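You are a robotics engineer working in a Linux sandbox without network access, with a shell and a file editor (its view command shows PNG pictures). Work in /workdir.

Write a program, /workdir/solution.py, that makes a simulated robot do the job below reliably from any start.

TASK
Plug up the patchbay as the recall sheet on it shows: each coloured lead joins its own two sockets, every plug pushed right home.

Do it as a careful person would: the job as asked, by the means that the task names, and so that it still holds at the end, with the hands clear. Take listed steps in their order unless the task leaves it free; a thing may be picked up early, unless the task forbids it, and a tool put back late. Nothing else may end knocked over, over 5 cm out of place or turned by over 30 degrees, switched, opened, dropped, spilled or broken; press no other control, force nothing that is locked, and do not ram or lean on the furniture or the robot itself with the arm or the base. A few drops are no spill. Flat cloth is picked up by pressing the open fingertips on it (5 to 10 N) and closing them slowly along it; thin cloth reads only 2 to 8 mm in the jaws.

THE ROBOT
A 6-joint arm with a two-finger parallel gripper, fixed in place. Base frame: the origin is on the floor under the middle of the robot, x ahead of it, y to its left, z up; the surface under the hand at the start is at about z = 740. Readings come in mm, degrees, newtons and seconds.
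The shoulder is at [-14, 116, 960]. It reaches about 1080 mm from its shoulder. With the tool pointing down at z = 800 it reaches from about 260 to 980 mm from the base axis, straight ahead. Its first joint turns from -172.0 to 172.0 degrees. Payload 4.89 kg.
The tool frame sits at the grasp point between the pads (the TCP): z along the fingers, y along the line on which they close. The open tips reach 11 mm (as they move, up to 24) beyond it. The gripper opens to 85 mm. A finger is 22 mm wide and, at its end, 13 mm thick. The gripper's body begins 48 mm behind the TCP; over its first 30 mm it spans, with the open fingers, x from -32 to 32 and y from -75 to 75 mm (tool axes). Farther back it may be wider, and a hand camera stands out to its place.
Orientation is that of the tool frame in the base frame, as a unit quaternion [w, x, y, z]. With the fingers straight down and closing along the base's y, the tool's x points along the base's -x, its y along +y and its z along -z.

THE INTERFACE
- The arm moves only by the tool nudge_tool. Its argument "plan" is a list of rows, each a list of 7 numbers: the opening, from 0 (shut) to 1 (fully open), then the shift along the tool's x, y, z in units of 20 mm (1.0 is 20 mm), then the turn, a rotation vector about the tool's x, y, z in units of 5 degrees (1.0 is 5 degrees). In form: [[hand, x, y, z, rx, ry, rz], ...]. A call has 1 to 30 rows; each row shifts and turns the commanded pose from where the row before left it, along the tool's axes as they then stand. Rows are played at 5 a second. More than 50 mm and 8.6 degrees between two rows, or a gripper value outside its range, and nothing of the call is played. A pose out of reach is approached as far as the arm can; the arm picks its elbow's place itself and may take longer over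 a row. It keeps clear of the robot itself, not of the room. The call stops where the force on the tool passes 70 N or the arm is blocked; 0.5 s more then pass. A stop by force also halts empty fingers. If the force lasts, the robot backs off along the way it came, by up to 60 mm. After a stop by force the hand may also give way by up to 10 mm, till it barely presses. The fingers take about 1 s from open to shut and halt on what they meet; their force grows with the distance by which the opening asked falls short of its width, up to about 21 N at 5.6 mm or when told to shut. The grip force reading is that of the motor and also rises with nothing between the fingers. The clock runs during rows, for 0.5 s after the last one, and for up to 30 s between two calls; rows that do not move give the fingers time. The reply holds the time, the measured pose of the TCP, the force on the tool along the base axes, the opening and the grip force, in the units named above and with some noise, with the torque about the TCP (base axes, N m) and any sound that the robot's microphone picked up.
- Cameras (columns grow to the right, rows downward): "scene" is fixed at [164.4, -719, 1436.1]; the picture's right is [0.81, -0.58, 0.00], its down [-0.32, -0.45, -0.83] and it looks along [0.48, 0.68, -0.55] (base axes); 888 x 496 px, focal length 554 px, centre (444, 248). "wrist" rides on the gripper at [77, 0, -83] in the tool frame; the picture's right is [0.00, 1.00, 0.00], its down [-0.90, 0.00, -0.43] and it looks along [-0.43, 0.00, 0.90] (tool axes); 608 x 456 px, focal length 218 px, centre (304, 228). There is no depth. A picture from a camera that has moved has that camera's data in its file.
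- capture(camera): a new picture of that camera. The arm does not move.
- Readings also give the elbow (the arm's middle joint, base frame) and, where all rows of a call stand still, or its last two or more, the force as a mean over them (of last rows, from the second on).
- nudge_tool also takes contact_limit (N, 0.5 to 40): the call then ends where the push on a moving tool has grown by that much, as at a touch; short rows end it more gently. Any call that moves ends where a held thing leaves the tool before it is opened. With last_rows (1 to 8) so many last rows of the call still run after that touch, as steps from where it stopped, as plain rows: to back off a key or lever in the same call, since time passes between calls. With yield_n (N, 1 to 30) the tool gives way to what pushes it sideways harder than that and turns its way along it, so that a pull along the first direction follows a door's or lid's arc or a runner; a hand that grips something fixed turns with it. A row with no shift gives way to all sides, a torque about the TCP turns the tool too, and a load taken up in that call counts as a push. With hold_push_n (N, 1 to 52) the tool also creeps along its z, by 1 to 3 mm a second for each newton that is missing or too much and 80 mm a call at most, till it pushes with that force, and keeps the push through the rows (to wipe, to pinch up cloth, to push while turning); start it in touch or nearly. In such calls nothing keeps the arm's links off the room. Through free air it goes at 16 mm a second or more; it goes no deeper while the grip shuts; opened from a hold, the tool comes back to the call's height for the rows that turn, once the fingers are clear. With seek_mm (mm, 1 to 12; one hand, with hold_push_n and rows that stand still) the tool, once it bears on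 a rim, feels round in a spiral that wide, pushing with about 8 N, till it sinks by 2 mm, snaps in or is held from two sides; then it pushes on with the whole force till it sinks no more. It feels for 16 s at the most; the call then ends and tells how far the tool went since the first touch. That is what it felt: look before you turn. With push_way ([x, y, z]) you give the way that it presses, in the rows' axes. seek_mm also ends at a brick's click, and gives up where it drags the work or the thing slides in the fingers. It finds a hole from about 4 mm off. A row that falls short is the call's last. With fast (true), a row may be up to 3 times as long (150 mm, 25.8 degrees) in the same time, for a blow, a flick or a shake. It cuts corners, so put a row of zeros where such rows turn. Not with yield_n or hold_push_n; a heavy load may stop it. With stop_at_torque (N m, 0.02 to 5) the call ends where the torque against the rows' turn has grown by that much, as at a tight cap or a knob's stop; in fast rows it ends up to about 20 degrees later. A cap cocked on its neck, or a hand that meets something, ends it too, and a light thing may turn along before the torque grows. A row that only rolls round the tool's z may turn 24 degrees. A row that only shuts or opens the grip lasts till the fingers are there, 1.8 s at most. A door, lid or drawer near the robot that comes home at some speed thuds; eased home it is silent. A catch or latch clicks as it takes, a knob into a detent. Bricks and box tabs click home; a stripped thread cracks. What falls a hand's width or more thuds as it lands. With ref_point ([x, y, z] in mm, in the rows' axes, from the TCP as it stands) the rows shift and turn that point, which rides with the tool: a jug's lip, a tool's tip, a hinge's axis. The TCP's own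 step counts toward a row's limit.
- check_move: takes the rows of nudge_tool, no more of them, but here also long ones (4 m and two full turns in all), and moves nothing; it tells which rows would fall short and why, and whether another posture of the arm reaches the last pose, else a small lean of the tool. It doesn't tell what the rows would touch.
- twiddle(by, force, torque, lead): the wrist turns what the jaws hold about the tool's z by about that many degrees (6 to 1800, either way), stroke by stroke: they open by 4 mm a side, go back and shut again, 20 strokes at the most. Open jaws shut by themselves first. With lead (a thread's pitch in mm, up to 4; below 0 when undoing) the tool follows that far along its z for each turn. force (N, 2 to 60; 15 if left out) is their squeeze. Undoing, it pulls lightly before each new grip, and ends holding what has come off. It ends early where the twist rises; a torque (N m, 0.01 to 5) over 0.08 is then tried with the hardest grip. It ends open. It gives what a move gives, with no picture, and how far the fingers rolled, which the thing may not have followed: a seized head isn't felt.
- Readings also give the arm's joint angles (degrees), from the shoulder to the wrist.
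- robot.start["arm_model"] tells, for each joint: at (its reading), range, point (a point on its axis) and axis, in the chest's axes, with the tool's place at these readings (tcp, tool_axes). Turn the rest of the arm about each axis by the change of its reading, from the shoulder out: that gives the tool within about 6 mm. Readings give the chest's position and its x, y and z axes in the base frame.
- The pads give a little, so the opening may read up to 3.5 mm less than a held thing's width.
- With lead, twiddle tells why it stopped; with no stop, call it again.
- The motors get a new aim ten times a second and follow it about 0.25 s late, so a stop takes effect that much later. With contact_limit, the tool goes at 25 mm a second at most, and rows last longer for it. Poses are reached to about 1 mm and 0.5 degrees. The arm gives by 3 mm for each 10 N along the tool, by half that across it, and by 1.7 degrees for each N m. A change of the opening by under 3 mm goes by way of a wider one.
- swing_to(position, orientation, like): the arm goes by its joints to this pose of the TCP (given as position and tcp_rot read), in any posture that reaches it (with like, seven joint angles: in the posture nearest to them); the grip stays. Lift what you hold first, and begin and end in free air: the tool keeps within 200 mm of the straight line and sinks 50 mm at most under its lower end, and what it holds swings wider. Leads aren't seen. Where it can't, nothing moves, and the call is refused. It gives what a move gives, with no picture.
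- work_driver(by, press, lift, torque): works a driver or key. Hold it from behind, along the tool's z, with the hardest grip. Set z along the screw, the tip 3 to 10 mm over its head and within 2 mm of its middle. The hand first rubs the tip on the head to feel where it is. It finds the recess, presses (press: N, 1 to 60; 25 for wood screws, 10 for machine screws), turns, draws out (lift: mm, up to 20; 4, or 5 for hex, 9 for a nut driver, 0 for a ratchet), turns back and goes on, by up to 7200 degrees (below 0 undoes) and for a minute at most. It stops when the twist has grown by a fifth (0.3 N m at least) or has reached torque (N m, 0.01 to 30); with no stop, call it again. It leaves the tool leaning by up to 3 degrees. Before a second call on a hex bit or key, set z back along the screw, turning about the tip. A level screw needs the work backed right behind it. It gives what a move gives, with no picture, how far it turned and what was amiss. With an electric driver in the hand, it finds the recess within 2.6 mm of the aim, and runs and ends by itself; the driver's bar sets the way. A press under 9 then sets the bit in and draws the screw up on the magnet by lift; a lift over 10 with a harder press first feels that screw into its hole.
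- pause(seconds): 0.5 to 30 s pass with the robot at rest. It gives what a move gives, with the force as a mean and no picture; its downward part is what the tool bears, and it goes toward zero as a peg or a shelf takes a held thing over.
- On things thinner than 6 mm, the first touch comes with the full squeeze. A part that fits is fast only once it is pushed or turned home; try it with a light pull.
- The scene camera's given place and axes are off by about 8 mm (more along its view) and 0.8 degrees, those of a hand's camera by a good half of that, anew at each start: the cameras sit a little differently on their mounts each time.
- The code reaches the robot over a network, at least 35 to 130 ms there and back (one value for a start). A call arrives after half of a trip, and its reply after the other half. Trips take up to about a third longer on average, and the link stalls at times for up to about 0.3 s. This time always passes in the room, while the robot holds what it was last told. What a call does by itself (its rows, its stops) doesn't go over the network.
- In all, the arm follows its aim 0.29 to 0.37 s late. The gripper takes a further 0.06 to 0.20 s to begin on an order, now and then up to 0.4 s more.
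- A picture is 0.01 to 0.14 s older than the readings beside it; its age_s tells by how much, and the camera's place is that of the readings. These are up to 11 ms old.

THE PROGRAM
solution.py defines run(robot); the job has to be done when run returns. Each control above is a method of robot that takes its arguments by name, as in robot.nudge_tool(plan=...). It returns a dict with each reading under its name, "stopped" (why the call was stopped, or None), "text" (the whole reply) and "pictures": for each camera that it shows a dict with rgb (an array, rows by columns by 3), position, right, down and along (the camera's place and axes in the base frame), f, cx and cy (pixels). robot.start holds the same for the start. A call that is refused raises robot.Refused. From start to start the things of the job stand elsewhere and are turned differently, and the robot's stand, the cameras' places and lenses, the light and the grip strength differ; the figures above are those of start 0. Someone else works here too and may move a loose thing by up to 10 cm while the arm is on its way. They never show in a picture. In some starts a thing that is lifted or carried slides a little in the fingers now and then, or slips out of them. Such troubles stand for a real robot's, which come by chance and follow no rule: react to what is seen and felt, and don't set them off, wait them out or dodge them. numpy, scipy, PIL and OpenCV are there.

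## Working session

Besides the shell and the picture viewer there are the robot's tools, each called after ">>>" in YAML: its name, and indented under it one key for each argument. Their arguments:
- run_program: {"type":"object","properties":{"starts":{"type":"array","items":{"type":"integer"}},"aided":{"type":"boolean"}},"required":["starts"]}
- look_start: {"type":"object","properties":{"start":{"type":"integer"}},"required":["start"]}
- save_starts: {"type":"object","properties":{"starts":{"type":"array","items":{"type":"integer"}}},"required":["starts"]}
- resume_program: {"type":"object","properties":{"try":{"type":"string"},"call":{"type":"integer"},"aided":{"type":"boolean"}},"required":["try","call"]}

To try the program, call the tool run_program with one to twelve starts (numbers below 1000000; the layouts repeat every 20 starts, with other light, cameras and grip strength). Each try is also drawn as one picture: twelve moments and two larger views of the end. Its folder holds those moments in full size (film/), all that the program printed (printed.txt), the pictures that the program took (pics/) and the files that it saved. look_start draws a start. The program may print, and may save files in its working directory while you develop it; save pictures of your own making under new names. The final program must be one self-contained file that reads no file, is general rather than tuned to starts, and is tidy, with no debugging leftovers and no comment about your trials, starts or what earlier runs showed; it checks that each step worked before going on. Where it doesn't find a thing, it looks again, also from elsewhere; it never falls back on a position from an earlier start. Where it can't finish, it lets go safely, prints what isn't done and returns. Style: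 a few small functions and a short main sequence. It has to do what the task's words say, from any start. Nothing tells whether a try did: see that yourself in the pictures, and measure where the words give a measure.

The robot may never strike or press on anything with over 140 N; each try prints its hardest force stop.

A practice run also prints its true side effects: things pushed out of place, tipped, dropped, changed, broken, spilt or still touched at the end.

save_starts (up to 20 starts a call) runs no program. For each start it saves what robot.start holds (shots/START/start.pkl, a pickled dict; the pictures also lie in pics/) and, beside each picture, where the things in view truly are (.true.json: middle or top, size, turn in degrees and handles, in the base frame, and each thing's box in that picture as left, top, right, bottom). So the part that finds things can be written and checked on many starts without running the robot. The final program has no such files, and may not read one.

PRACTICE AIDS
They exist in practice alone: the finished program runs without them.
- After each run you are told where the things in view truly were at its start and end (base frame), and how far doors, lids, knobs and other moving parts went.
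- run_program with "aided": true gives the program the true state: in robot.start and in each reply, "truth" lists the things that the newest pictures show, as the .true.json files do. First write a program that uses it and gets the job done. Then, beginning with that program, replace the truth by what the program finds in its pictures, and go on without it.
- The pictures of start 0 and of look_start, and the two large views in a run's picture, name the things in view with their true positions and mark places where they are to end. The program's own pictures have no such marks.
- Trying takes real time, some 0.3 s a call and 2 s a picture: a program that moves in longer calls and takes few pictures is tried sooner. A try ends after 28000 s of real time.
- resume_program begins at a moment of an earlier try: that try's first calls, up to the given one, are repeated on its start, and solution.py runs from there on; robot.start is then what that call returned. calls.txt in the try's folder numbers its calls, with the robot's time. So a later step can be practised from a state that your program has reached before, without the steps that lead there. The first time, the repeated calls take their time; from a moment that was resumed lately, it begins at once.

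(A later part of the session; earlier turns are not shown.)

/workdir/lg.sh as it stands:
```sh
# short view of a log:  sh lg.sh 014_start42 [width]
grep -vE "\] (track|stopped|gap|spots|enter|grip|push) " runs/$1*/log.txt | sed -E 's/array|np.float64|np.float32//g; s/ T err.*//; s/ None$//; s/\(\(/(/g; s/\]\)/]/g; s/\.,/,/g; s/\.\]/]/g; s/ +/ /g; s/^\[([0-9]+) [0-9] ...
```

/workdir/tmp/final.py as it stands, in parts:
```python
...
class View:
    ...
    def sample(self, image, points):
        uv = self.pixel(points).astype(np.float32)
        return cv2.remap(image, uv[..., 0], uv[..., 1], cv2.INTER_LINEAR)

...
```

>>> run_program:
  starts: [400,401,402,403,404,405,406,407,408,409,410,411]
  aided: false

```text
start 400: the program ran to its end; ended at 817 s after 452 calls; force stops 0; side effects: none; picture: runs/045_start400/film.png
truly, at the start (base frame, mm): green patch lead middle [644.0, 296.0, 743.0]; green jack plug middle [772.0, 334.0, 747.0], turned -84.0 degrees; green jack plug middle [792.0, 292.0, 747.0], turned -84.0 degrees; red patch lead middle [574.0, 190.0, 743.0]; red jack plug middle [719.0, 222.0, 747.0], turned -86.0 degrees; red jack plug middle [706.0, 177.0, 747.0], turned -86.0 degrees; white patch lead middle [580.0, 95.0, 743.0]; white jack plug middle [713.0, 99.0, 747.0], turned -98.0 degrees; white jack plug middle [723.0, 53.0, 747.0], turned -98.0 degrees; yellow patch lead middle [587.0, 8.0, 743.0]; yellow jack plug middle [735.0, 8.0, 747.0], turned -98.0 degrees; yellow jack plug middle [713.0, -34.0, 747.0], turned -98.0 degrees; blue patch lead middle [573.0, -93.0, 743.0]; blue jack plug middle [706.0, -96.0, 747.0], turned -101.0 degrees; blue jack plug middle [713.0, -142.0, 747.0], turned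 -101.0 degrees; pink patch lead middle [593.0, -206.0, 743.0]
truly, at the end (base frame, mm): green patch lead middle [677.0, 117.0, 799.0]; green jack plug middle [807.0, 99.0, 852.0], turned -89.0 degrees; green jack plug middle [807.0, 124.0, 802.0], turned -89.0 degrees; red patch lead middle [677.0, 86.0, 797.0]; red jack plug middle [807.0, 151.0, 852.0], turned -89.0 degrees; red jack plug middle [809.0, 21.0, 802.0], turned -89.0 degrees; white patch lead middle [674.0, 52.0, 811.0]; white jack plug middle [808.0, 47.0, 852.0], turned -89.0 degrees; white jack plug middle [808.0, 72.0, 802.0], turned -89.0 degrees; yellow patch lead middle [630.0, -112.0, 760.0]; yellow jack plug middle [533.0, 39.0, 747.0], turned 10.0 degrees; yellow jack plug middle [810.0, -83.0, 802.0], turned -89.0 degrees; blue patch lead middle [573.0, -94.0, 743.0]; blue jack plug middle [706.0, -96.0, 747.0], turned -100.0 degrees; blue jack plug middle [713.0, -142.0, 747.0], turned -101.0 degrees; pink patch lead middle [617.0, -23.0, 761.0]
sabotage {5: 'drop', 7: 'drop', 4: 'drop', 2: 'hang', 99: ''}
hang 8
drop 10
drop 0
drop 11
plugged 8 tries {0: ['not in', 'pulled', 'home'], 8: ['not in', 'home'], 10: ['not in', 'pulled', 'made room', 'missed', 'made room', 'missed', 'pulled', 'home'], 11: ['not in', 'home']}
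proud {}
Not plugged right home: orange, yellow, blue, purple, pink

start 401: the program ran to its end; ended at 1026 s after 556 calls; force stops 0; side effects: amp fuse cap was pushed out of place; picture: runs/045_start401/film.png
truly, at the start (base frame, mm): green patch lead middle [534.0, 254.0, 745.0]; green jack plug middle [664.0, 288.0, 747.0], turned -82.0 degrees; green jack plug middle [680.0, 252.0, 747.0], turned -83.0 degrees; red patch lead middle [512.0, 193.0, 745.0]; red jack plug middle [654.0, 176.0, 747.0], turned -109.0 degrees; red jack plug middle [640.0, 139.0, 747.0], turned -103.0 degrees; white patch lead middle [484.0, 24.0, 743.0]; white jack plug middle [612.0, 62.0, 747.0], turned -84.0 degrees; white jack plug middle [632.0, 20.0, 747.0], turned -84.0 degrees; yellow patch lead middle [490.0, -52.0, 743.0]; yellow jack plug middle [638.0, -43.0, 747.0], turned -95.0 degrees; yellow jack plug middle [619.0, -86.0, 747.0], turned -95.0 degrees; blue patch lead middle [481.0, -164.0, 743.0]; blue jack plug middle [610.0, -136.0, 747.0], turned -88.0 degrees; blue jack plug middle [628.0, -179.0, 747.0], turned -88.0 degrees; pink patch lead middle [444.0, -295.0, 744.0]
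truly, at the end (base frame, mm): green patch lead middle [566.0, 46.0, 816.0]; green jack plug middle [698.0, 34.0, 852.0], turned -92.0 degrees; green jack plug middle [698.0, 60.0, 802.0], turned -91.0 degrees; red patch lead middle [574.0, 24.0, 813.0]; red jack plug middle [696.0, -44.0, 802.0], turned 89.0 degrees; red jack plug middle [699.0, 86.0, 852.0], turned 89.0 degrees; white patch lead middle [567.0, -29.0, 809.0]; white jack plug middle [697.0, -18.0, 852.0], turned -92.0 degrees; white jack plug middle [697.0, 8.0, 802.0], turned -91.0 degrees; yellow patch lead middle [511.0, -136.0, 767.0]; yellow jack plug middle [445.0, -300.0, 750.0], turned -3.0 degrees; yellow jack plug middle [694.0, -148.0, 802.0], turned 89.0 degrees; blue patch lead middle [480.0, -168.0, 743.0]; blue jack plug middle [611.0, -130.0, 747.0], turned -84.0 degrees; blue jack plug middle [627.0, -209.0, 747.0], turned -99.0 degrees; pink patch lead middle [518.0, -105.0, 759.0]
sabotage {3: 'drop', 1: 'drop', 6: 'drop', 7: 'hang', 99: ''}
drop 2
drop 1
drop 12
hang 12
plugged 8 tries {1: ['not in', 'pulled', 'pulled', 'home'], 2: ['not in', 'missed', 'pulled', 'pulled', 'home'], 12: ['not in', 'missed', 'pulled', 'missed', 'made room', 'missed', 'pulled', 'not in', 'home']}
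proud {}
Not plugged right home: orange, yellow, blue, purple, pink

start 402: the program ran to its end; ended at 828 s after 492 calls; force stops 0; side effects: none; picture: runs/045_start402/film.png
truly, at the start (base frame, mm): green patch lead middle [453.0, 204.0, 743.0]; green jack plug middle [577.0, 249.0, 747.0], turned -80.0 degrees; green jack plug middle [601.0, 209.0, 747.0], turned -80.0 degrees; red patch lead middle [387.0, 122.0, 743.0]; red jack plug middle [534.0, 142.0, 747.0], turned -91.0 degrees; red jack plug middle [518.0, 98.0, 747.0], turned -91.0 degrees; white patch lead middle [369.0, 48.0, 743.0]; white jack plug middle [505.0, 59.0, 747.0], turned -90.0 degrees; white jack plug middle [509.0, 30.0, 747.0], turned -86.0 degrees; yellow patch lead middle [432.0, -66.0, 745.0]; yellow jack plug middle [579.0, -65.0, 747.0], turned 93.0 degrees; yellow jack plug middle [551.0, -109.0, 749.0], turned 64.0 degrees; blue patch lead middle [418.0, -138.0, 743.0]; blue jack plug middle [551.0, -135.0, 747.0], turned -99.0 degrees; blue jack plug middle [560.0, -180.0, 747.0], turned -99.0 degrees; pink patch lead middle [398.0, -225.0, 743.0]
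truly, at the end (base frame, mm): green patch lead middle [553.0, 72.0, 806.0]; green jack plug middle [680.0, 32.0, 852.0], turned -98.0 degrees; green jack plug middle [684.0, 57.0, 802.0], turned -97.0 degrees; red patch lead middle [558.0, 49.0, 806.0]; red jack plug middle [670.0, -45.0, 802.0], turned -98.0 degrees; red jack plug middle [687.0, 83.0, 852.0], turned -97.0 degrees; white patch lead middle [562.0, 43.0, 814.0]; white jack plug middle [674.0, -20.0, 852.0], turned -97.0 degrees; white jack plug middle [676.0, 6.0, 802.0], turned -97.0 degrees; yellow patch lead middle [502.0, -108.0, 760.0]; yellow jack plug middle [657.0, -149.0, 802.0], turned 83.0 degrees; yellow jack plug middle [360.0, -183.0, 747.0], turned -65.0 degrees; blue patch lead middle [418.0, -138.0, 743.0]; blue jack plug middle [551.0, -135.0, 747.0], turned -99.0 degrees; blue jack plug middle [560.0, -180.0, 747.0], turned -99.0 degrees; pink patch lead middle [482.0, -109.0, 767.0]
sabotage {7: 'drop', 1: 'drop', 2: 'drop', 0: 'hang', 99: ''}
hang 9
drop 2
drop 8
drop 11
plugged 8 tries {2: ['pulled', 'not in', 'missed', 'pulled', 'missed', 'pulled', 'missed', 'pulled', 'home'], 8: ['not in', 'home'], 9: ['not in', 'found in'], 11: ['not in', 'home']}
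proud {}
Not plugged right home: orange, yellow, blue, purple, pink

start 403: the program ran to its end; ended at 738 s after 381 calls; force stops 0; side effects: none; picture: runs/045_start403/film.png
truly, at the start (base frame, mm): green patch lead middle [505.0, 226.0, 743.0]; green jack plug middle [635.0, 198.0, 747.0], turned -112.0 degrees; green jack plug middle [634.0, 151.0, 747.0], turned -112.0 degrees; red patch lead middle [407.0, 42.0, 743.0]; red jack plug middle [552.0, 71.0, 747.0], turned -87.0 degrees; red jack plug middle [539.0, 26.0, 747.0], turned -87.0 degrees; white patch lead middle [449.0, -36.0, 743.0]; white jack plug middle [582.0, -37.0, 747.0], turned -100.0 degrees; white jack plug middle [589.0, -83.0, 747.0], turned -100.0 degrees; yellow patch lead middle [392.0, -223.0, 743.0]; yellow jack plug middle [516.0, -139.0, 747.0], turned -63.0 degrees; yellow jack plug middle [513.0, -175.0, 747.0], turned -58.0 degrees; blue patch lead middle [445.0, -324.0, 747.0]; blue jack plug middle [569.0, -278.0, 747.0], turned 116.0 degrees; blue jack plug middle [585.0, -317.0, 749.0], turned 85.0 degrees; pink patch lead middle [413.0, -338.0, 743.0]
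truly, at the end (base frame, mm): green patch lead middle [529.0, -54.0, 801.0]; green jack plug middle [660.0, -71.0, 852.0], turned -90.0 degrees; green jack plug middle [660.0, -45.0, 802.0], turned -90.0 degrees; red patch lead middle [528.0, -85.0, 801.0]; red jack plug middle [660.0, -19.0, 852.0], turned -90.0 degrees; red jack plug middle [660.0, -149.0, 802.0], turned -90.0 degrees; white patch lead middle [529.0, -134.0, 811.0]; white jack plug middle [660.0, -123.0, 852.0], turned -90.0 degrees; white jack plug middle [660.0, -97.0, 802.0], turned -90.0 degrees; yellow patch lead middle [502.0, -242.0, 762.0]; yellow jack plug middle [378.0, -359.0, 747.0], turned 134.0 degrees; yellow jack plug middle [659.0, -253.0, 802.0], turned -90.0 degrees; blue patch lead middle [393.0, -455.0, 747.0]; blue jack plug middle [452.0, -338.0, 747.0], turned 159.0 degrees; blue jack plug middle [479.0, -342.0, 750.0], turned 137.0 degrees; pink patch lead middle [481.0, -179.0, 756.0]
sabotage {3: 'drop', 1: 'drop', 6: 'drop', 4: 'hang', 99: ''}
drop 2
drop 1
hang 10
drop 12
plugged 8 tries {1: ['not in', 'pulled', 'pulled', 'home'], 2: ['not in', 'pulled', 'home'], 10: ['not in', 'found in'], 12: ['not in', 'home']}
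proud {}
Not plugged right home: orange, yellow, blue, purple, pink

start 404: the program ran to its end; ended at 762 s after 395 calls; force stops 0; side effects: none; picture: runs/045_start404/film.png
truly, at the start (base frame, mm): green patch lead middle [712.0, 128.0, 743.0]; green jack plug middle [823.0, 201.0, 747.0], turned -66.0 degrees; green jack plug middle [856.0, 167.0, 747.0], turned -66.0 degrees; red patch lead middle [615.0, 32.0, 743.0]; red jack plug middle [749.0, 95.0, 747.0], turned -70.0 degrees; red jack plug middle [744.0, 56.0, 747.0], turned -71.0 degrees; white patch lead middle [668.0, -34.0, 743.0]; white jack plug middle [795.0, 5.0, 747.0], turned -83.0 degrees; white jack plug middle [816.0, -37.0, 747.0], turned -83.0 degrees; yellow patch lead middle [612.0, -155.0, 744.0]; yellow jack plug middle [745.0, -87.0, 747.0], turned -71.0 degrees; yellow jack plug middle [742.0, -134.0, 747.0], turned -72.0 degrees; blue patch lead middle [630.0, -195.0, 745.0]; blue jack plug middle [762.0, -182.0, 747.0], turned -91.0 degrees; blue jack plug middle [775.0, -220.0, 747.0], turned -92.0 degrees; pink patch lead middle [655.0, -299.0, 743.0]
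truly, at the end (base frame, mm): green patch lead middle [739.0, -41.0, 801.0]; green jack plug middle [866.0, -33.0, 852.0], turned -89.0 degrees; green jack plug middle [865.0, -7.0, 802.0], turned -89.0 degrees; red patch lead middle [738.0, -46.0, 819.0]; red jack plug middle [868.0, -111.0, 802.0], turned -89.0 degrees; red jack plug middle [865.0, 19.0, 852.0], turned -89.0 degrees; white patch lead middle [736.0, -69.0, 801.0]; white jack plug middle [867.0, -85.0, 852.0], turned -89.0 degrees; white jack plug middle [867.0, -59.0, 802.0], turned -88.0 degrees; yellow patch lead middle [682.0, -209.0, 763.0]; yellow jack plug middle [612.0, -35.0, 747.0], turned 4.0 degrees; yellow jack plug middle [870.0, -215.0, 802.0], turned -89.0 degrees; blue patch lead middle [610.0, -195.0, 743.0]; blue jack plug middle [746.0, -185.0, 747.0], turned -93.0 degrees; blue jack plug middle [751.0, -219.0, 747.0], turned -92.0 degrees; pink patch lead middle [684.0, -188.0, 760.0]
sabotage {3: 'drop', 7: 'drop', 4: 'drop', 5: 'hang', 99: ''}
drop 1
drop 10
hang 0
drop 12
plugged 8 tries {0: ['not in', 'missed', 'pulled', 'home'], 1: ['not in', 'pulled', 'home'], 10: ['not in', 'home'], 12: ['pulled', 'not in', 'home']}
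proud {}
Not plugged right home: orange, yellow, blue, purple, pink

start 405: the program ran to its end; ended at 676 s after 344 calls; force stops 0; side effects: none; picture: runs/045_start405/film.png
truly, at the start (base frame, mm): green patch lead middle [651.0, 100.0, 743.0]; green jack plug middle [757.0, 173.0, 747.0], turned -57.0 degrees; green jack plug middle [794.0, 145.0, 747.0], turned -57.0 degrees; red patch lead middle [517.0, 15.0, 743.0]; red jack plug middle [658.0, 61.0, 747.0], turned -80.0 degrees; red jack plug middle [650.0, 15.0, 747.0], turned -80.0 degrees; white patch lead middle [533.0, -72.0, 743.0]; white jack plug middle [663.0, -46.0, 747.0], turned -89.0 degrees; white jack plug middle [680.0, -90.0, 747.0], turned -89.0 degrees; yellow patch lead middle [543.0, -199.0, 743.0]; yellow jack plug middle [685.0, -154.0, 747.0], turned -80.0 degrees; yellow jack plug middle [676.0, -200.0, 747.0], turned -80.0 degrees; blue patch lead middle [530.0, -277.0, 743.0]; blue jack plug middle [662.0, -255.0, 747.0], turned -90.0 degrees; blue jack plug middle [677.0, -299.0, 747.0], turned -90.0 degrees; pink patch lead middle [505.0, -372.0, 745.0]
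truly, at the end (base frame, mm): green patch lead middle [626.0, 6.0, 789.0]; green jack plug middle [755.0, 3.0, 802.0], turned -92.0 degrees; green jack plug middle [754.0, -23.0, 852.0], turned -91.0 degrees; red patch lead middle [635.0, -16.0, 797.0]; red jack plug middle [752.0, -100.0, 802.0], turned -91.0 degrees; red jack plug middle [756.0, 29.0, 852.0], turned -90.0 degrees; white patch lead middle [631.0, -53.0, 787.0]; white jack plug middle [753.0, -74.0, 852.0], turned -92.0 degrees; white jack plug middle [754.0, -49.0, 802.0], turned -91.0 degrees; yellow patch lead middle [611.0, -170.0, 759.0]; yellow jack plug middle [498.0, -284.0, 748.0], turned 143.0 degrees; yellow jack plug middle [750.0, -205.0, 802.0], turned -91.0 degrees; blue patch lead middle [530.0, -276.0, 743.0]; blue jack plug middle [661.0, -255.0, 747.0], turned -92.0 degrees; blue jack plug middle [677.0, -299.0, 747.0], turned -90.0 degrees; pink patch lead middle [576.0, -155.0, 756.0]
sabotage {7: 'drop', 3: 'drop', 4: 'drop', 6: 'hang', 99: ''}
drop 1
drop 10
hang 12
drop 12
plugged 8 tries {1: ['not in', 'home'], 9: ['missed', 'home'], 10: ['not in', 'home'], 12: ['not in', 'not in', 'home']}
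proud {}
Not plugged right home: orange, yellow, blue, purple, pink

start 406: the program ran to its end; ended at 779 s after 403 calls; force stops 0; side effects: none; picture: runs/045_start406/film.png
truly, at the start (base frame, mm): green patch lead middle [522.0, 305.0, 743.0]; green jack plug middle [655.0, 312.0, 747.0], turned -97.0 degrees; green jack plug middle [666.0, 267.0, 747.0], turned -97.0 degrees; red patch lead middle [487.0, 160.0, 743.0]; red jack plug middle [636.0, 157.0, 747.0], turned -99.0 degrees; red jack plug middle [613.0, 117.0, 747.0], turned -99.0 degrees; white patch lead middle [424.0, 6.0, 743.0]; white jack plug middle [549.0, 51.0, 747.0], turned -80.0 degrees; white jack plug middle [573.0, 10.0, 747.0], turned -80.0 degrees; yellow patch lead middle [433.0, -93.0, 743.0]; yellow jack plug middle [577.0, -55.0, 747.0], turned -83.0 degrees; yellow jack plug middle [566.0, -101.0, 747.0], turned -83.0 degrees; blue patch lead middle [444.0, -162.0, 743.0]; blue jack plug middle [576.0, -148.0, 747.0], turned -94.0 degrees; blue jack plug middle [589.0, -193.0, 747.0], turned -94.0 degrees; pink patch lead middle [448.0, -237.0, 743.0]
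truly, at the end (base frame, mm): green patch lead middle [611.0, 97.0, 819.0]; green jack plug middle [743.0, 81.0, 852.0], turned -99.0 degrees; green jack plug middle [747.0, 107.0, 802.0], turned -99.0 degrees; red patch lead middle [621.0, 102.0, 802.0]; red jack plug middle [731.0, 4.0, 802.0], turned -99.0 degrees; red jack plug middle [751.0, 132.0, 852.0], turned -98.0 degrees; white patch lead middle [610.0, 62.0, 798.0]; white jack plug middle [735.0, 30.0, 852.0], turned -100.0 degrees; white jack plug middle [739.0, 55.0, 802.0], turned -99.0 degrees; yellow patch lead middle [561.0, -93.0, 763.0]; yellow jack plug middle [475.0, -236.0, 747.0], turned 147.0 degrees; yellow jack plug middle [715.0, -99.0, 802.0], turned -99.0 degrees; blue patch lead middle [444.0, -160.0, 743.0]; blue jack plug middle [577.0, -148.0, 747.0], turned -94.0 degrees; blue jack plug middle [589.0, -193.0, 747.0], turned -97.0 degrees; pink patch lead middle [543.0, -13.0, 756.0]
sabotage {1: 'drop', 7: 'drop', 4: 'drop', 3: 'hang', 99: ''}
drop 2
hang 1
drop 10
drop 12
plugged 8 tries {1: ['not in', 'pulled', 'home'], 2: ['not in', 'pulled', 'home'], 10: ['not in', 'pulled', 'home'], 12: ['not in', 'home']}
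proud {}
Not plugged right home: orange, yellow, blue, purple, pink

start 407: the program ran to its end; ended at 811 s after 425 calls; force stops 0; side effects: none; picture: runs/045_start407/film.png
truly, at the start (base frame, mm): green patch lead middle [566.0, 95.0, 746.0]; green jack plug middle [671.0, 171.0, 747.0], turned -67.0 degrees; green jack plug middle [708.0, 142.0, 747.0], turned -62.0 degrees; red patch lead middle [545.0, 70.0, 744.0]; red jack plug middle [693.0, 79.0, 747.0], turned -96.0 degrees; red jack plug middle [673.0, 30.0, 747.0], turned -97.0 degrees; white patch lead middle [505.0, -68.0, 743.0]; white jack plug middle [638.0, -55.0, 747.0], turned -94.0 degrees; white jack plug middle [650.0, -100.0, 747.0], turned -94.0 degrees; yellow patch lead middle [507.0, -134.0, 743.0]; yellow jack plug middle [654.0, -149.0, 747.0], turned -104.0 degrees; yellow jack plug middle [628.0, -187.0, 747.0], turned -104.0 degrees; blue patch lead middle [514.0, -219.0, 743.0]; blue jack plug middle [644.0, -243.0, 747.0], turned -110.0 degrees; blue jack plug middle [644.0, -290.0, 747.0], turned -110.0 degrees; pink patch lead middle [532.0, -372.0, 743.0]
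truly, at the end (base frame, mm): green patch lead middle [643.0, -37.0, 797.0]; green jack plug middle [763.0, -16.0, 852.0], turned -92.0 degrees; green jack plug middle [764.0, 10.0, 802.0], turned -91.0 degrees; red patch lead middle [639.0, -11.0, 791.0]; red jack plug middle [761.0, -94.0, 802.0], turned 89.0 degrees; red jack plug middle [765.0, 36.0, 852.0], turned 88.0 degrees; white patch lead middle [638.0, -82.0, 799.0]; white jack plug middle [762.0, -68.0, 852.0], turned -92.0 degrees; white jack plug middle [763.0, -42.0, 802.0], turned -91.0 degrees; yellow patch lead middle [567.0, -194.0, 761.0]; yellow jack plug middle [451.0, -35.0, 747.0], turned 26.0 degrees; yellow jack plug middle [758.0, -198.0, 802.0], turned -92.0 degrees; blue patch lead middle [511.0, -219.0, 743.0]; blue jack plug middle [644.0, -243.0, 747.0], turned -110.0 degrees; blue jack plug middle [639.0, -288.0, 747.0], turned -106.0 degrees; pink patch lead middle [568.0, -153.0, 769.0]
sabotage {3: 'drop', 5: 'drop', 4: 'drop', 1: 'hang', 99: ''}
hang 2
drop 1
drop 10
drop 0
plugged 8 tries {0: ['not in', 'pulled', 'home'], 1: ['not in', 'pulled', 'home'], 2: ['not in', 'pulled', 'home'], 10: ['pulled', 'not in', 'pulled', 'home']}
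proud {}
Not plugged right home: orange, yellow, blue, purple, pink

start 408: the program ran to its end; ended at 844 s after 458 calls; force stops 0; side effects: none; picture: runs/045_start408/film.png
truly, at the start (base frame, mm): green patch lead middle [668.0, 276.0, 743.0]; green jack plug middle [777.0, 351.0, 747.0], turned -65.0 degrees; green jack plug middle [810.0, 318.0, 747.0], turned -65.0 degrees; red patch lead middle [602.0, 132.0, 744.0]; red jack plug middle [733.0, 200.0, 747.0], turned -70.0 degrees; red jack plug middle [732.0, 160.0, 747.0], turned -69.0 degrees; white patch lead middle [618.0, 102.0, 746.0]; white jack plug middle [747.0, 90.0, 747.0], turned -104.0 degrees; white jack plug middle [759.0, 57.0, 747.0], turned -101.0 degrees; yellow patch lead middle [594.0, 26.0, 743.0]; yellow jack plug middle [741.0, 10.0, 747.0], turned -105.0 degrees; yellow jack plug middle [714.0, -29.0, 747.0], turned -105.0 degrees; blue patch lead middle [585.0, -110.0, 743.0]; blue jack plug middle [714.0, -79.0, 747.0], turned -86.0 degrees; blue jack plug middle [733.0, -122.0, 747.0], turned -86.0 degrees; pink patch lead middle [585.0, -154.0, 747.0]
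truly, at the end (base frame, mm): green patch lead middle [732.0, 89.0, 802.0]; green jack plug middle [860.0, 84.0, 852.0], turned -96.0 degrees; green jack plug middle [862.0, 110.0, 802.0], turned -95.0 degrees; red patch lead middle [736.0, 94.0, 812.0]; red jack plug middle [852.0, 7.0, 802.0], turned -96.0 degrees; red jack plug middle [865.0, 136.0, 852.0], turned -95.0 degrees; white patch lead middle [733.0, 49.0, 788.0]; white jack plug middle [855.0, 33.0, 852.0], turned -98.0 degrees; white jack plug middle [857.0, 58.0, 802.0], turned -95.0 degrees; yellow patch lead middle [694.0, -71.0, 768.0]; yellow jack plug middle [598.0, -198.0, 747.0], turned 141.0 degrees; yellow jack plug middle [842.0, -97.0, 802.0], turned -96.0 degrees; blue patch lead middle [586.0, -112.0, 743.0]; blue jack plug middle [717.0, -88.0, 747.0], turned -88.0 degrees; blue jack plug middle [732.0, -124.0, 747.0], turned -87.0 degrees; pink patch lead middle [698.0, -30.0, 762.0]
sabotage {3: 'drop', 1: 'drop', 6: 'drop', 7: 'hang', 99: ''}
drop 2
drop 1
drop 12
hang 12
plugged 8 tries {1: ['not in', 'pulled', 'home'], 2: ['made room', 'not in', 'missed', 'pulled', 'missed', 'pulled', 'pulled', 'home'], 12: ['not in', 'not in', 'pulled', 'home']}
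proud {}
Not plugged right home: orange, yellow, blue, purple, pink

start 409: the program ran to its end; ended at 837 s after 452 calls; force stops 0; side effects: none; picture: runs/045_start409/film.png
truly, at the start (base frame, mm): green patch lead middle [407.0, 282.0, 743.0]; green jack plug middle [540.0, 289.0, 747.0], turned -97.0 degrees; green jack plug middle [551.0, 243.0, 747.0], turned -97.0 degrees; red patch lead middle [431.0, 172.0, 743.0]; red jack plug middle [579.0, 190.0, 747.0], turned -91.0 degrees; red jack plug middle [562.0, 147.0, 747.0], turned -91.0 degrees; white patch lead middle [427.0, 100.0, 743.0]; white jack plug middle [560.0, 114.0, 747.0], turned -94.0 degrees; white jack plug middle [572.0, 68.0, 747.0], turned -94.0 degrees; yellow patch lead middle [393.0, 36.0, 743.0]; yellow jack plug middle [538.0, 3.0, 747.0], turned -111.0 degrees; yellow jack plug middle [507.0, -32.0, 747.0], turned -111.0 degrees; blue patch lead middle [427.0, -88.0, 743.0]; blue jack plug middle [560.0, -88.0, 747.0], turned -100.0 degrees; blue jack plug middle [568.0, -134.0, 747.0], turned -100.0 degrees; pink patch lead middle [396.0, -201.0, 743.0]
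truly, at the end (base frame, mm): green patch lead middle [505.0, 38.0, 801.0]; green jack plug middle [638.0, 33.0, 852.0], turned -83.0 degrees; green jack plug middle [634.0, 59.0, 802.0], turned -83.0 degrees; red patch lead middle [508.0, 6.0, 799.0]; red jack plug middle [631.0, 84.0, 852.0], turned -83.0 degrees; red jack plug middle [647.0, -45.0, 802.0], turned -83.0 degrees; white patch lead middle [512.0, -35.0, 810.0]; white jack plug middle [643.0, -19.0, 852.0], turned -84.0 degrees; white jack plug middle [641.0, 7.0, 802.0], turned -83.0 degrees; yellow patch lead middle [469.0, -187.0, 764.0]; yellow jack plug middle [398.0, -370.0, 747.0], turned -8.0 degrees; yellow jack plug middle [659.0, -148.0, 802.0], turned 97.0 degrees; blue patch lead middle [431.0, -128.0, 743.0]; blue jack plug middle [561.0, -86.0, 747.0], turned -87.0 degrees; blue jack plug middle [579.0, -146.0, 747.0], turned -83.0 degrees; pink patch lead middle [462.0, -113.0, 761.0]
sabotage {1: 'drop', 5: 'drop', 0: 'drop', 3: 'hang', 99: ''}
drop 9
drop 2
hang 1
drop 0
plugged 8 tries {0: ['missed', 'not in', 'pulled', 'home'], 1: ['not in', 'found in'], 2: ['not in', 'missed', 'pulled', 'pulled', 'home'], 9: ['not in', 'home'], 12: ['pulled', 'home']}
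proud {}
Not plugged right home: orange, yellow, blue, purple, pink

start 410: the program ran to its end; ended at 823 s after 424 calls; force stops 0; side effects: none; picture: runs/045_start410/film.png
truly, at the start (base frame, mm): green patch lead middle [577.0, 304.0, 743.0]; green jack plug middle [710.0, 302.0, 747.0], turned -101.0 degrees; green jack plug middle [717.0, 256.0, 747.0], turned -101.0 degrees; red patch lead middle [544.0, 140.0, 745.0]; red jack plug middle [686.0, 188.0, 747.0], turned -78.0 degrees; red jack plug middle [675.0, 145.0, 747.0], turned -78.0 degrees; white patch lead middle [488.0, 89.0, 745.0]; white jack plug middle [619.0, 99.0, 747.0], turned -93.0 degrees; white jack plug middle [634.0, 57.0, 747.0], turned -95.0 degrees; yellow patch lead middle [541.0, -30.0, 743.0]; yellow jack plug middle [683.0, 16.0, 747.0], turned -80.0 degrees; yellow jack plug middle [674.0, -30.0, 747.0], turned -80.0 degrees; blue patch lead middle [510.0, -126.0, 743.0]; blue jack plug middle [644.0, -96.0, 747.0], turned -84.0 degrees; blue jack plug middle [654.0, -138.0, 747.0], turned -86.0 degrees; pink patch lead middle [516.0, -202.0, 743.0]
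truly, at the end (base frame, mm): green patch lead middle [611.0, 29.0, 796.0]; green jack plug middle [741.0, 32.0, 852.0], turned -85.0 degrees; green jack plug middle [738.0, 58.0, 802.0], turned -85.0 degrees; red patch lead middle [613.0, 8.0, 796.0]; red jack plug middle [736.0, 84.0, 852.0], turned -85.0 degrees; red jack plug middle [748.0, -46.0, 802.0], turned -85.0 degrees; white patch lead middle [617.0, -24.0, 795.0]; white jack plug middle [746.0, -20.0, 852.0], turned -85.0 degrees; white jack plug middle [743.0, 6.0, 802.0], turned -85.0 degrees; yellow patch lead middle [598.0, -178.0, 761.0]; yellow jack plug middle [758.0, -150.0, 802.0], turned -85.0 degrees; yellow jack plug middle [483.0, -73.0, 748.0], turned 44.0 degrees; blue patch lead middle [498.0, -136.0, 743.0]; blue jack plug middle [635.0, -111.0, 747.0], turned -85.0 degrees; blue jack plug middle [638.0, -152.0, 747.0], turned -84.0 degrees; pink patch lead middle [567.0, -104.0, 765.0]
sabotage {5: 'drop', 7: 'drop', 0: 'drop', 4: 'hang', 99: ''}
drop 9
hang 10
drop 0
drop 12
plugged 8 tries {0: ['not in', 'missed', 'pulled', 'home'], 9: ['not in', 'missed', 'pulled', 'home'], 10: ['not in', 'pulled', 'home'], 12: ['pulled', 'not in', 'home']}
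proud {}
Not plugged right home: orange, yellow, blue, purple, pink

start 411: the program ran to its end; ended at 845 s after 436 calls; force stops 0; side effects: none; picture: runs/045_start411/film.png
truly, at the start (base frame, mm): green patch lead middle [402.0, 121.0, 744.0]; green jack plug middle [508.0, 196.0, 747.0], turned -65.0 degrees; green jack plug middle [547.0, 165.0, 747.0], turned -69.0 degrees; red patch lead middle [421.0, 73.0, 745.0]; red jack plug middle [570.0, 80.0, 747.0], turned -92.0 degrees; red jack plug middle [548.0, 40.0, 747.0], turned -94.0 degrees; white patch lead middle [379.0, -45.0, 743.0]; white jack plug middle [507.0, -12.0, 747.0], turned -85.0 degrees; white jack plug middle [527.0, -54.0, 747.0], turned -85.0 degrees; yellow patch lead middle [392.0, -112.0, 743.0]; yellow jack plug middle [540.0, -105.0, 747.0], turned -96.0 degrees; yellow jack plug middle [519.0, -147.0, 747.0], turned -96.0 degrees; blue patch lead middle [411.0, -197.0, 743.0]; blue jack plug middle [544.0, -190.0, 747.0], turned -97.0 degrees; blue jack plug middle [554.0, -236.0, 747.0], turned -97.0 degrees; pink patch lead middle [401.0, -320.0, 743.0]
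truly, at the end (base frame, mm): green patch lead middle [517.0, 20.0, 810.0]; green jack plug middle [650.0, 10.0, 852.0], turned -94.0 degrees; green jack plug middle [652.0, 36.0, 802.0], turned -93.0 degrees; red patch lead middle [523.0, 18.0, 796.0]; red jack plug middle [645.0, -68.0, 802.0], turned 87.0 degrees; red jack plug middle [653.0, 62.0, 852.0], turned 86.0 degrees; white patch lead middle [513.0, -26.0, 811.0]; white jack plug middle [647.0, -42.0, 852.0], turned -94.0 degrees; white jack plug middle [648.0, -16.0, 802.0], turned -93.0 degrees; yellow patch lead middle [453.0, -153.0, 762.0]; yellow jack plug middle [638.0, -172.0, 802.0], turned -94.0 degrees; yellow jack plug middle [413.0, -308.0, 748.0], turned -165.0 degrees; blue patch lead middle [410.0, -200.0, 743.0]; blue jack plug middle [542.0, -200.0, 747.0], turned -98.0 degrees; blue jack plug middle [554.0, -236.0, 747.0], turned -97.0 degrees; pink patch lead middle [483.0, -104.0, 761.0]
sabotage {3: 'drop', 5: 'drop', 6: 'drop', 4: 'hang', 99: ''}
drop 1
hang 10
drop 0
drop 12
plugged 8 tries {0: ['not in', 'pulled', 'home'], 1: ['not in', 'pulled', 'home'], 10: ['pulled', 'not in', 'found in'], 12: ['not in', 'missed', 'pulled', 'made room', 'home']}
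proud {}
Not plugged right home: orange, yellow, blue, purple, pink
```

```bash
cd /workdir && cut -c1-170 runs/045_start401/log.txt | sed 's/np.float64//g; s/np.float32//g; s/array//g' | grep -v "gap\|track\|spots" | awk 'NR>2' | head -130
```

```text
[16 24 66] places {'red': ([-73., 267.]), 'orange': ([-132., -233.]), 'yellow': ([-87.,  44.]), 'green': ([-51., 376.]), 'blue': ([-94., -52.]), 
[16 24 67] == white 9 0.00 []
[20 37 82] search (-95, 145) [(([-85., 125.,   7.]), 4, 0.97, (5.0)), (([-106.,  166.,    7.]), 4, 0.87, (13.0))]
[22 41 92] fit (([-84.3, 125.5,   8. ]), ([ 6.8, -1.1]), (1.0))
[24 47 96] down [-2.1 -0.6 -0.5] [ 0.7 -1.   0. ] 18.00
[26 50 99] shut 14.00 [  6.9  -0.  -21.2  -0.   -0.2] [-0.5  0.6 -0.6]
[32 66 132] grip [  6.9  -0.  -21.2  -0.   -0.2] [  6.9  -0.  -21.1   0.    1.2] 0.93 14.00 None
[37 75 149] enter [-20.6  -0.1  -1.1] [-4.1  2.2  1.3]
[38 79 161] stopped [-0.6  0.4 -0.3] [-0.6  1.3  0.5]
[39 81 164] push [-0.4  0.5 -0.3] [-13.3   0.5   4.8] 1
[42 86 170] == white 2 0.00 []
[44 88 174] search (-300, 267) [(([-263.,  260.,    7.]), 92, 0.77, (34.0))]
[46 94 181] fit (([-264.9,  260.5,    8.6]), ([92.9,  0.2]), (0.7727272727272727))
[48 99 184] down [ 0.9  0.4 -1.7] [ 0.  -0.1 -0.4] 18.00
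[50 102 188] shut 14.30 [  4.5   0.  -20.1  -0.   -0.4] [-0.8  0.7 -0.8]
[56 114 210] SABOTAGE drop 2 0.00
[66 125 225] == white 2 0.00 ['not in']
[68 127 231] search (-67, 89) [(([-42.,  94.,   7.]), -4, 0.85, (31.0))]
[72 133 241] fit (([-47.3,  94.3,  14.6]), ([ -0.4, -12.8]), (0.9696969696969697))
[80 144 253] == white 2 0.00 ['not in', 'missed']
[82 146 258] search (-42, 94) [(([-42.,  96.,   7.]), 4, 0.81, (356.0))]
[84 150 262] cable [-112.9  109.1    2.5] 0 0.73250383
[86 153 267] cable [-131.5  109.3    2.5] -20 0.916725
[88 158 275] down [ 0.6  0.6 -0.2] [ 0.2 -0.6  0.4] 18.00
[89 160 279] cable shut 5.20 [-130.5  110.    25.7] False
[90 162 284]    SHORT [568.3   2.2 791.1] [455.8   5.8 828.7] {'contact_limit': 7} [ 2.7  0.1 -0.7]
[91 163 287] pulled [-136.3  110.3   44. ] 5.20 [ 3.1  1.6 -0.4]
[100 174 303] PRESS AGAIN 9 2.16 0.00
[108 190 320] push [-0.4  0.3  0.3] [-18.5   2.    1.9] 0
[119 202 343] == white 2 0.00 ['not in', 'missed', 'pulled']
[121 205 348] search (-136, 160) [(([-45.,  75.,   7.]), -20, 0.85, (inf))]
[128 217 363] down [-1.3 -1.4 11.9] [-0.5  0.1  1. ] 18.00
[129 218 367] cable shut 3.70 [-85.   86.5  39.5] True
[133 240 406] pulled [-301.8  209.5   43.9] 3.70 [0.1 0.1 0.3]
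[141 250 420] == white 2 0.00 ['not in', 'missed', 'pulled', 'pulled']
[143 253 424] search (-302, 260) [(([-290.,  239.,    7.]), 68, 0.86, (14.0))]
[145 258 429] fit (([-290.2,  239.9,    8. ]), ([72.3, -1.1]), (0.8787878787878788))
[147 263 433] down [-1.8 -1.8 -1.2] [ 0.   0.4 -0.5] 18.00
[149 265 436] shut 13.80 [  7.2  -0.  -20.4   0.   -0.2] [-0.8  0.  -0.1]
[153 274 459] grip [  7.2  -0.  -20.4   0.   -0.2] [  7.3  -0.  -20.2   0.    1. ] 0.87 13.80 None
[157 281 473] enter [-21.    0.5   0. ] [-1.  -1.5 -0.5]
[158 286 483] stopped [-0.5  0.5  0.1] [-2.9 -3.1 -0.1]
[159 287 486] push [-0.5  0.3 -0.1] [-14.7  -1.6   4. ] 1
[162 292 493] == green 8 0.00 []
[166 297 499] search (-51, 376) [(([-42., 359.,   7.]), 4, 0.88, (12.0)), (([-59., 393.,   7.]), 4, 0.83, (16.0))]
[168 300 503] fit (([-40.8, 359.2,   6.4]), ([ 7.1, -0.5]), (0.9545454545454546))
[170 305 507] down [-1.  -0.5  0.5] [0.6 0.6 3.5] 18.00
[172 307 510] shut 13.80 [  6.2   0.  -21.1   0.    0.2] [-0.4  0.2  0.5]
[178 324 543] grip [  6.2   0.  -21.1   0.    0.2] [  7.4  -0.  -20.8   0.    1.6] 1.00 13.80 None
[181 330 555] enter [-20.9   0.1  -0.2] [ 0.1 -1.  -0.6]
[182 334 565] push [ 1.8  0.1 -0.9] [-16.   -1.3   4.6] 1
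[185 339 572] == green 1 0.00 []
[187 342 576] search (-300, 319) [(([-307.,  315.,    7.]), 108, 0.98, (3.0))]
[189 347 582] fit (([-307.1,  315.4,    8.2]), ([108.7,  -0.9]), (0.8636363636363636))
[191 352 586] down [ 0.6 -1.3 -1.2] [ 0.5 -0.2  1.3] 18.00
[193 355 588] shut 14.00 [  6.2   0.  -20.3  -0.    0.2] [-0.3 -0.2  1.1]
[199 368 613] SABOTAGE drop 1 0.00
[209 379 629] == green 1 0.00 ['not in']
[211 381 632] search (-68, 145) [(([-44., 148.,   7.]), -4, 0.82, (inf))]
[218 393 651] down [-1.8 -1.1  9. ] [-1.1  0.4  2. ] 18.00
[219 394 655] cable shut 0.00 [-85.4 148.3  36.4] True
[219 394 655] pulled [-85.4 148.3  36.4] 0.00 [-1.5 -0.5  3.1]
[228 406 679] == green 1 0.00 ['not in', 'pulled']
[230 408 682] search (-44, 148) [(([-46., 147.,   7.]), -4, 0.87, (inf))]
[237 420 707] down [-0.3  0.  -0.2] [0.1 0.8 0.5] 18.00
[238 421 712] cable shut 3.60 [-106.2  149.6   27.4] True
[241 440 769] pulled [-281.1  262.3   48.1] 3.60 [ 0.5 -0.2 -0.3]
[249 451 787] == green 1 0.00 ['not in', 'pulled', 'pulled']
[251 455 793] search (-281, 312) [(([-268.,  310.,    7.]), 76, 0.91, (8.0))]
[253 459 799] fit (([-269.1,  310.7,    8.3]), ([76.5, -1.4]), (0.9848484848484849))
[255 464 805] down [ 2.2 -1.1 -1.5] [-0.4  0.8  0.9] 18.00
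[257 466 807] shut 13.90 [  5.    0.  -19.2  -0.    0.1] [ 0.5  0.6 -0.8]
[261 475 836] grip [  5.    0.  -19.2  -0.    0.1] [  5.1  -0.  -19.1   0.    1.1] 1.00 13.90 None
[266 482 854] enter [-29.2   0.5  -0.8] [-0.2 -0.1 -0.1]
[267 487 868]    STOP stopped in row 3: it sank and bears again, or is held from two sides; the c
[267 487 868] seek [-11.7   0.6   0.6] [-0.6 -0.6  1. ]
[268 491 877] stopped [-0.3  0.5  0.9] [-1.3 -0.1 -1.1]
[269 492 882] push [0.  0.4 1.2] [-15.7   1.1   2.4] 1
[272 497 889] == red 10 38.00 []
[276 501 896] search (-73, 267) [(([-49., 253.,   7.]), -28, 0.96, (10.0)), (([-82., 241.,   7.]), -60, 0.93, (33.0))]
[278 505 901] fit (([-48.7, 253. ,   6.7]), ([-30.3,  -0.4]), (0.9848484848484849))
[280 510 904] down [0.7 0.9 0.9] [-0.3  0.4  0.1] 18.00
[282 513 907] shut 14.50 [  4.3  -0.  -22.3  -0.   -4.9] [-0.1  1.3  0.6]
[289 532 947] grip [  4.3  -0.  -22.3  -0.   -4.9] [  4.5   0.  -22.2  -0.   -4.6] 0.93 14.00 None
[294 540 965] enter [-20.6   0.5  -0.3] [-1.1  2.2 -1.6]
[295 545 978] push [ 0.8  0.7 -0.3] [-16.2   2.9  -2.1] 1
[298 550 986] == red 0 0.00 []
[300 552 989] search (-240, -85) [(([-286.,  -61.,    7.]), -180, 0.96, (98.0))]
[302 559 995] fit (([-286. ,  -61.9,    7.9]), ([-177. ,   -0.2]), (0.9393939393939394))
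[304 564 1000] down [ 2.4 -2.3 -1. ] [ 0.2 -0.1  0.7] 18.00
[306 567 1003] shut 14.10 [  7.5  -0.  -20.7  -0.    0.4] [ 0.3  0.6 -1.6]
[310 578 1038] grip [  7.5  -0.  -20.7  -0.    0.4] [  7.9  -0.  -20.7   0.    2.1] 0.80 13.80 None
[315 586 1058] enter [-20.4   0.2  -0.2] [-3.5  3.6  2.4]
[316 591 1072] push [ 0.1 -0.   0.4] [-20.1   1.2   3.4] 1
[319 596 1079] == yellow 12 0.00 []
[323 600 1085] search (-87, 44) [(([-96.,  21.,   7.]), -4, 0.99, (3.0)), (([-76.,  65.,   7.]), -4, 0.95, (327.0))]
[325 603 1089] fit (([-96.1,  21.5,   8.1]), ([-2. , -0.9]), (0.9545454545454546))
[327 608 1094] down [-0.3 -0.9 -1.3] [ 0.4 -0.1  1.1] 18.00
[329 611 1096] shut 14.10 [  4.5   0.  -20.4   0.   -0. ] [-0.4  1.  -0.6]
[337 631 1129] SABOTAGE drop 12 0.00
[347 642 1145] == pink 11 0.00 []
[351 648 1152] search (-134, -131) [(([-130., -131.,    7.]), 20, 0.97, (4.0)), (([-137., -174.,    7.]), 20, 0.9, (15.0))]
[353 651 1157] fit (([-138.6, -174.1,    9.4]), ([20.8, -0.1]), (0.8787878787878788))
[355 657 1160] down [-2.1 -1.5 -2.2] [-0.4  0.2  0.3] 18.00
[357 659 1162] shut 13.90 [  7.6   0.  -19.1   0.   -0.1] [-0.2 -0.1 -0.4]
[364 679 1199] grip [  7.6   0.  -19.1   0.   -0.1] [  7.4  -0.  -19.7   0.    0.5] 0.73 13.90 None
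[369 686 1219] enter [-30.4   1.3   0.1] [0.  0.4 0.9]
[370 691 1236]    STOP stopped in row 3: it sank and bears again, or is held from two sides; the c
[370 691 1236] seek [-12.    0.9   2.5] [-0.1  0.8  0.8]
[371 694 1247] stopped [-0.7  0.9  2.1] [-2.6  0.   0.2]
[372 696 1252] push [-0.4  0.9  2.1] [-15.2  -1.8   2.1] 1
[375 701 1261] == yellow 12 0.00 ['not in']
[379 705 1267] search (-65, -40) [(([-56., -37.,   7.]), 12, 0.97, (23.0))]
[383 710 1275] fit (([-56.5, -36.7,   7.7]), ([7.5, 0.1]), (1.0))
[385 714 1284] down [1.7 0.  6.5] [-0.8 -0.4 -0.2] 18.00
[393 724 1302] == yellow 12 0.00 ['not in', 'missed']
[397 729 1309] search (-56, -37) [(([-56., -36.,   7.]), 12, 0.95, (312.0))]
[399 732 1313] cable [-279.6  -65.3    2.5] -90 0.9913864
[401 736 1317] cable [-281.5  -65.1    2.5] 80 0.98164517
[403 742 1323] down [ 0.7 -0.1 -0.3] [ 0.6  0.2 -0.3] 18.00
[404 743 1326] cable shut 3.70 [-280.7  -65.1   25.3] False
[407 757 1354] pulled [-300.3  324.7   46.1] 3.70 [-0.5  0.2  0.5]
[415 769 1373] == yellow 12 0.00 ['not in', 'missed', 'pulled']
[419 776 1382] search (-100, 292) [(([-198.,  476.,    7.]), 76, 0.91, (97.0)), (([-206.,  503.,    7.]), 60, 0.82, (97.0))]
[421 780 1388] fit (([-205.8,  503.3,    8.2]), ([58.9, -0. ]), (0.9696969696969697))
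[423 784 1391] down [ 1.  -1.2 12.9] [-0.7 -0.5  0.7] 18.00
[426 788 1396]    SHORT [535.1 445.9 791.1] [535.1 445.2 765.3] {'contact_limit': 4} [ 0.  -0.2  0.7]
[426 788 1396] down [-0.   0.7 23.3] [ 0.  -0.2  0.7] 22.00
[434 800 1412] == yellow 12 0.00 ['not in', 'missed', 'pulled', 'missed']
[438 807 1421] search (-206, 503) [(([-199.,  477.,    7.]), 76, 0.93, (77.0)), (([-206.,  504.,    7.]), 60, 0.9, (359.0))]
```

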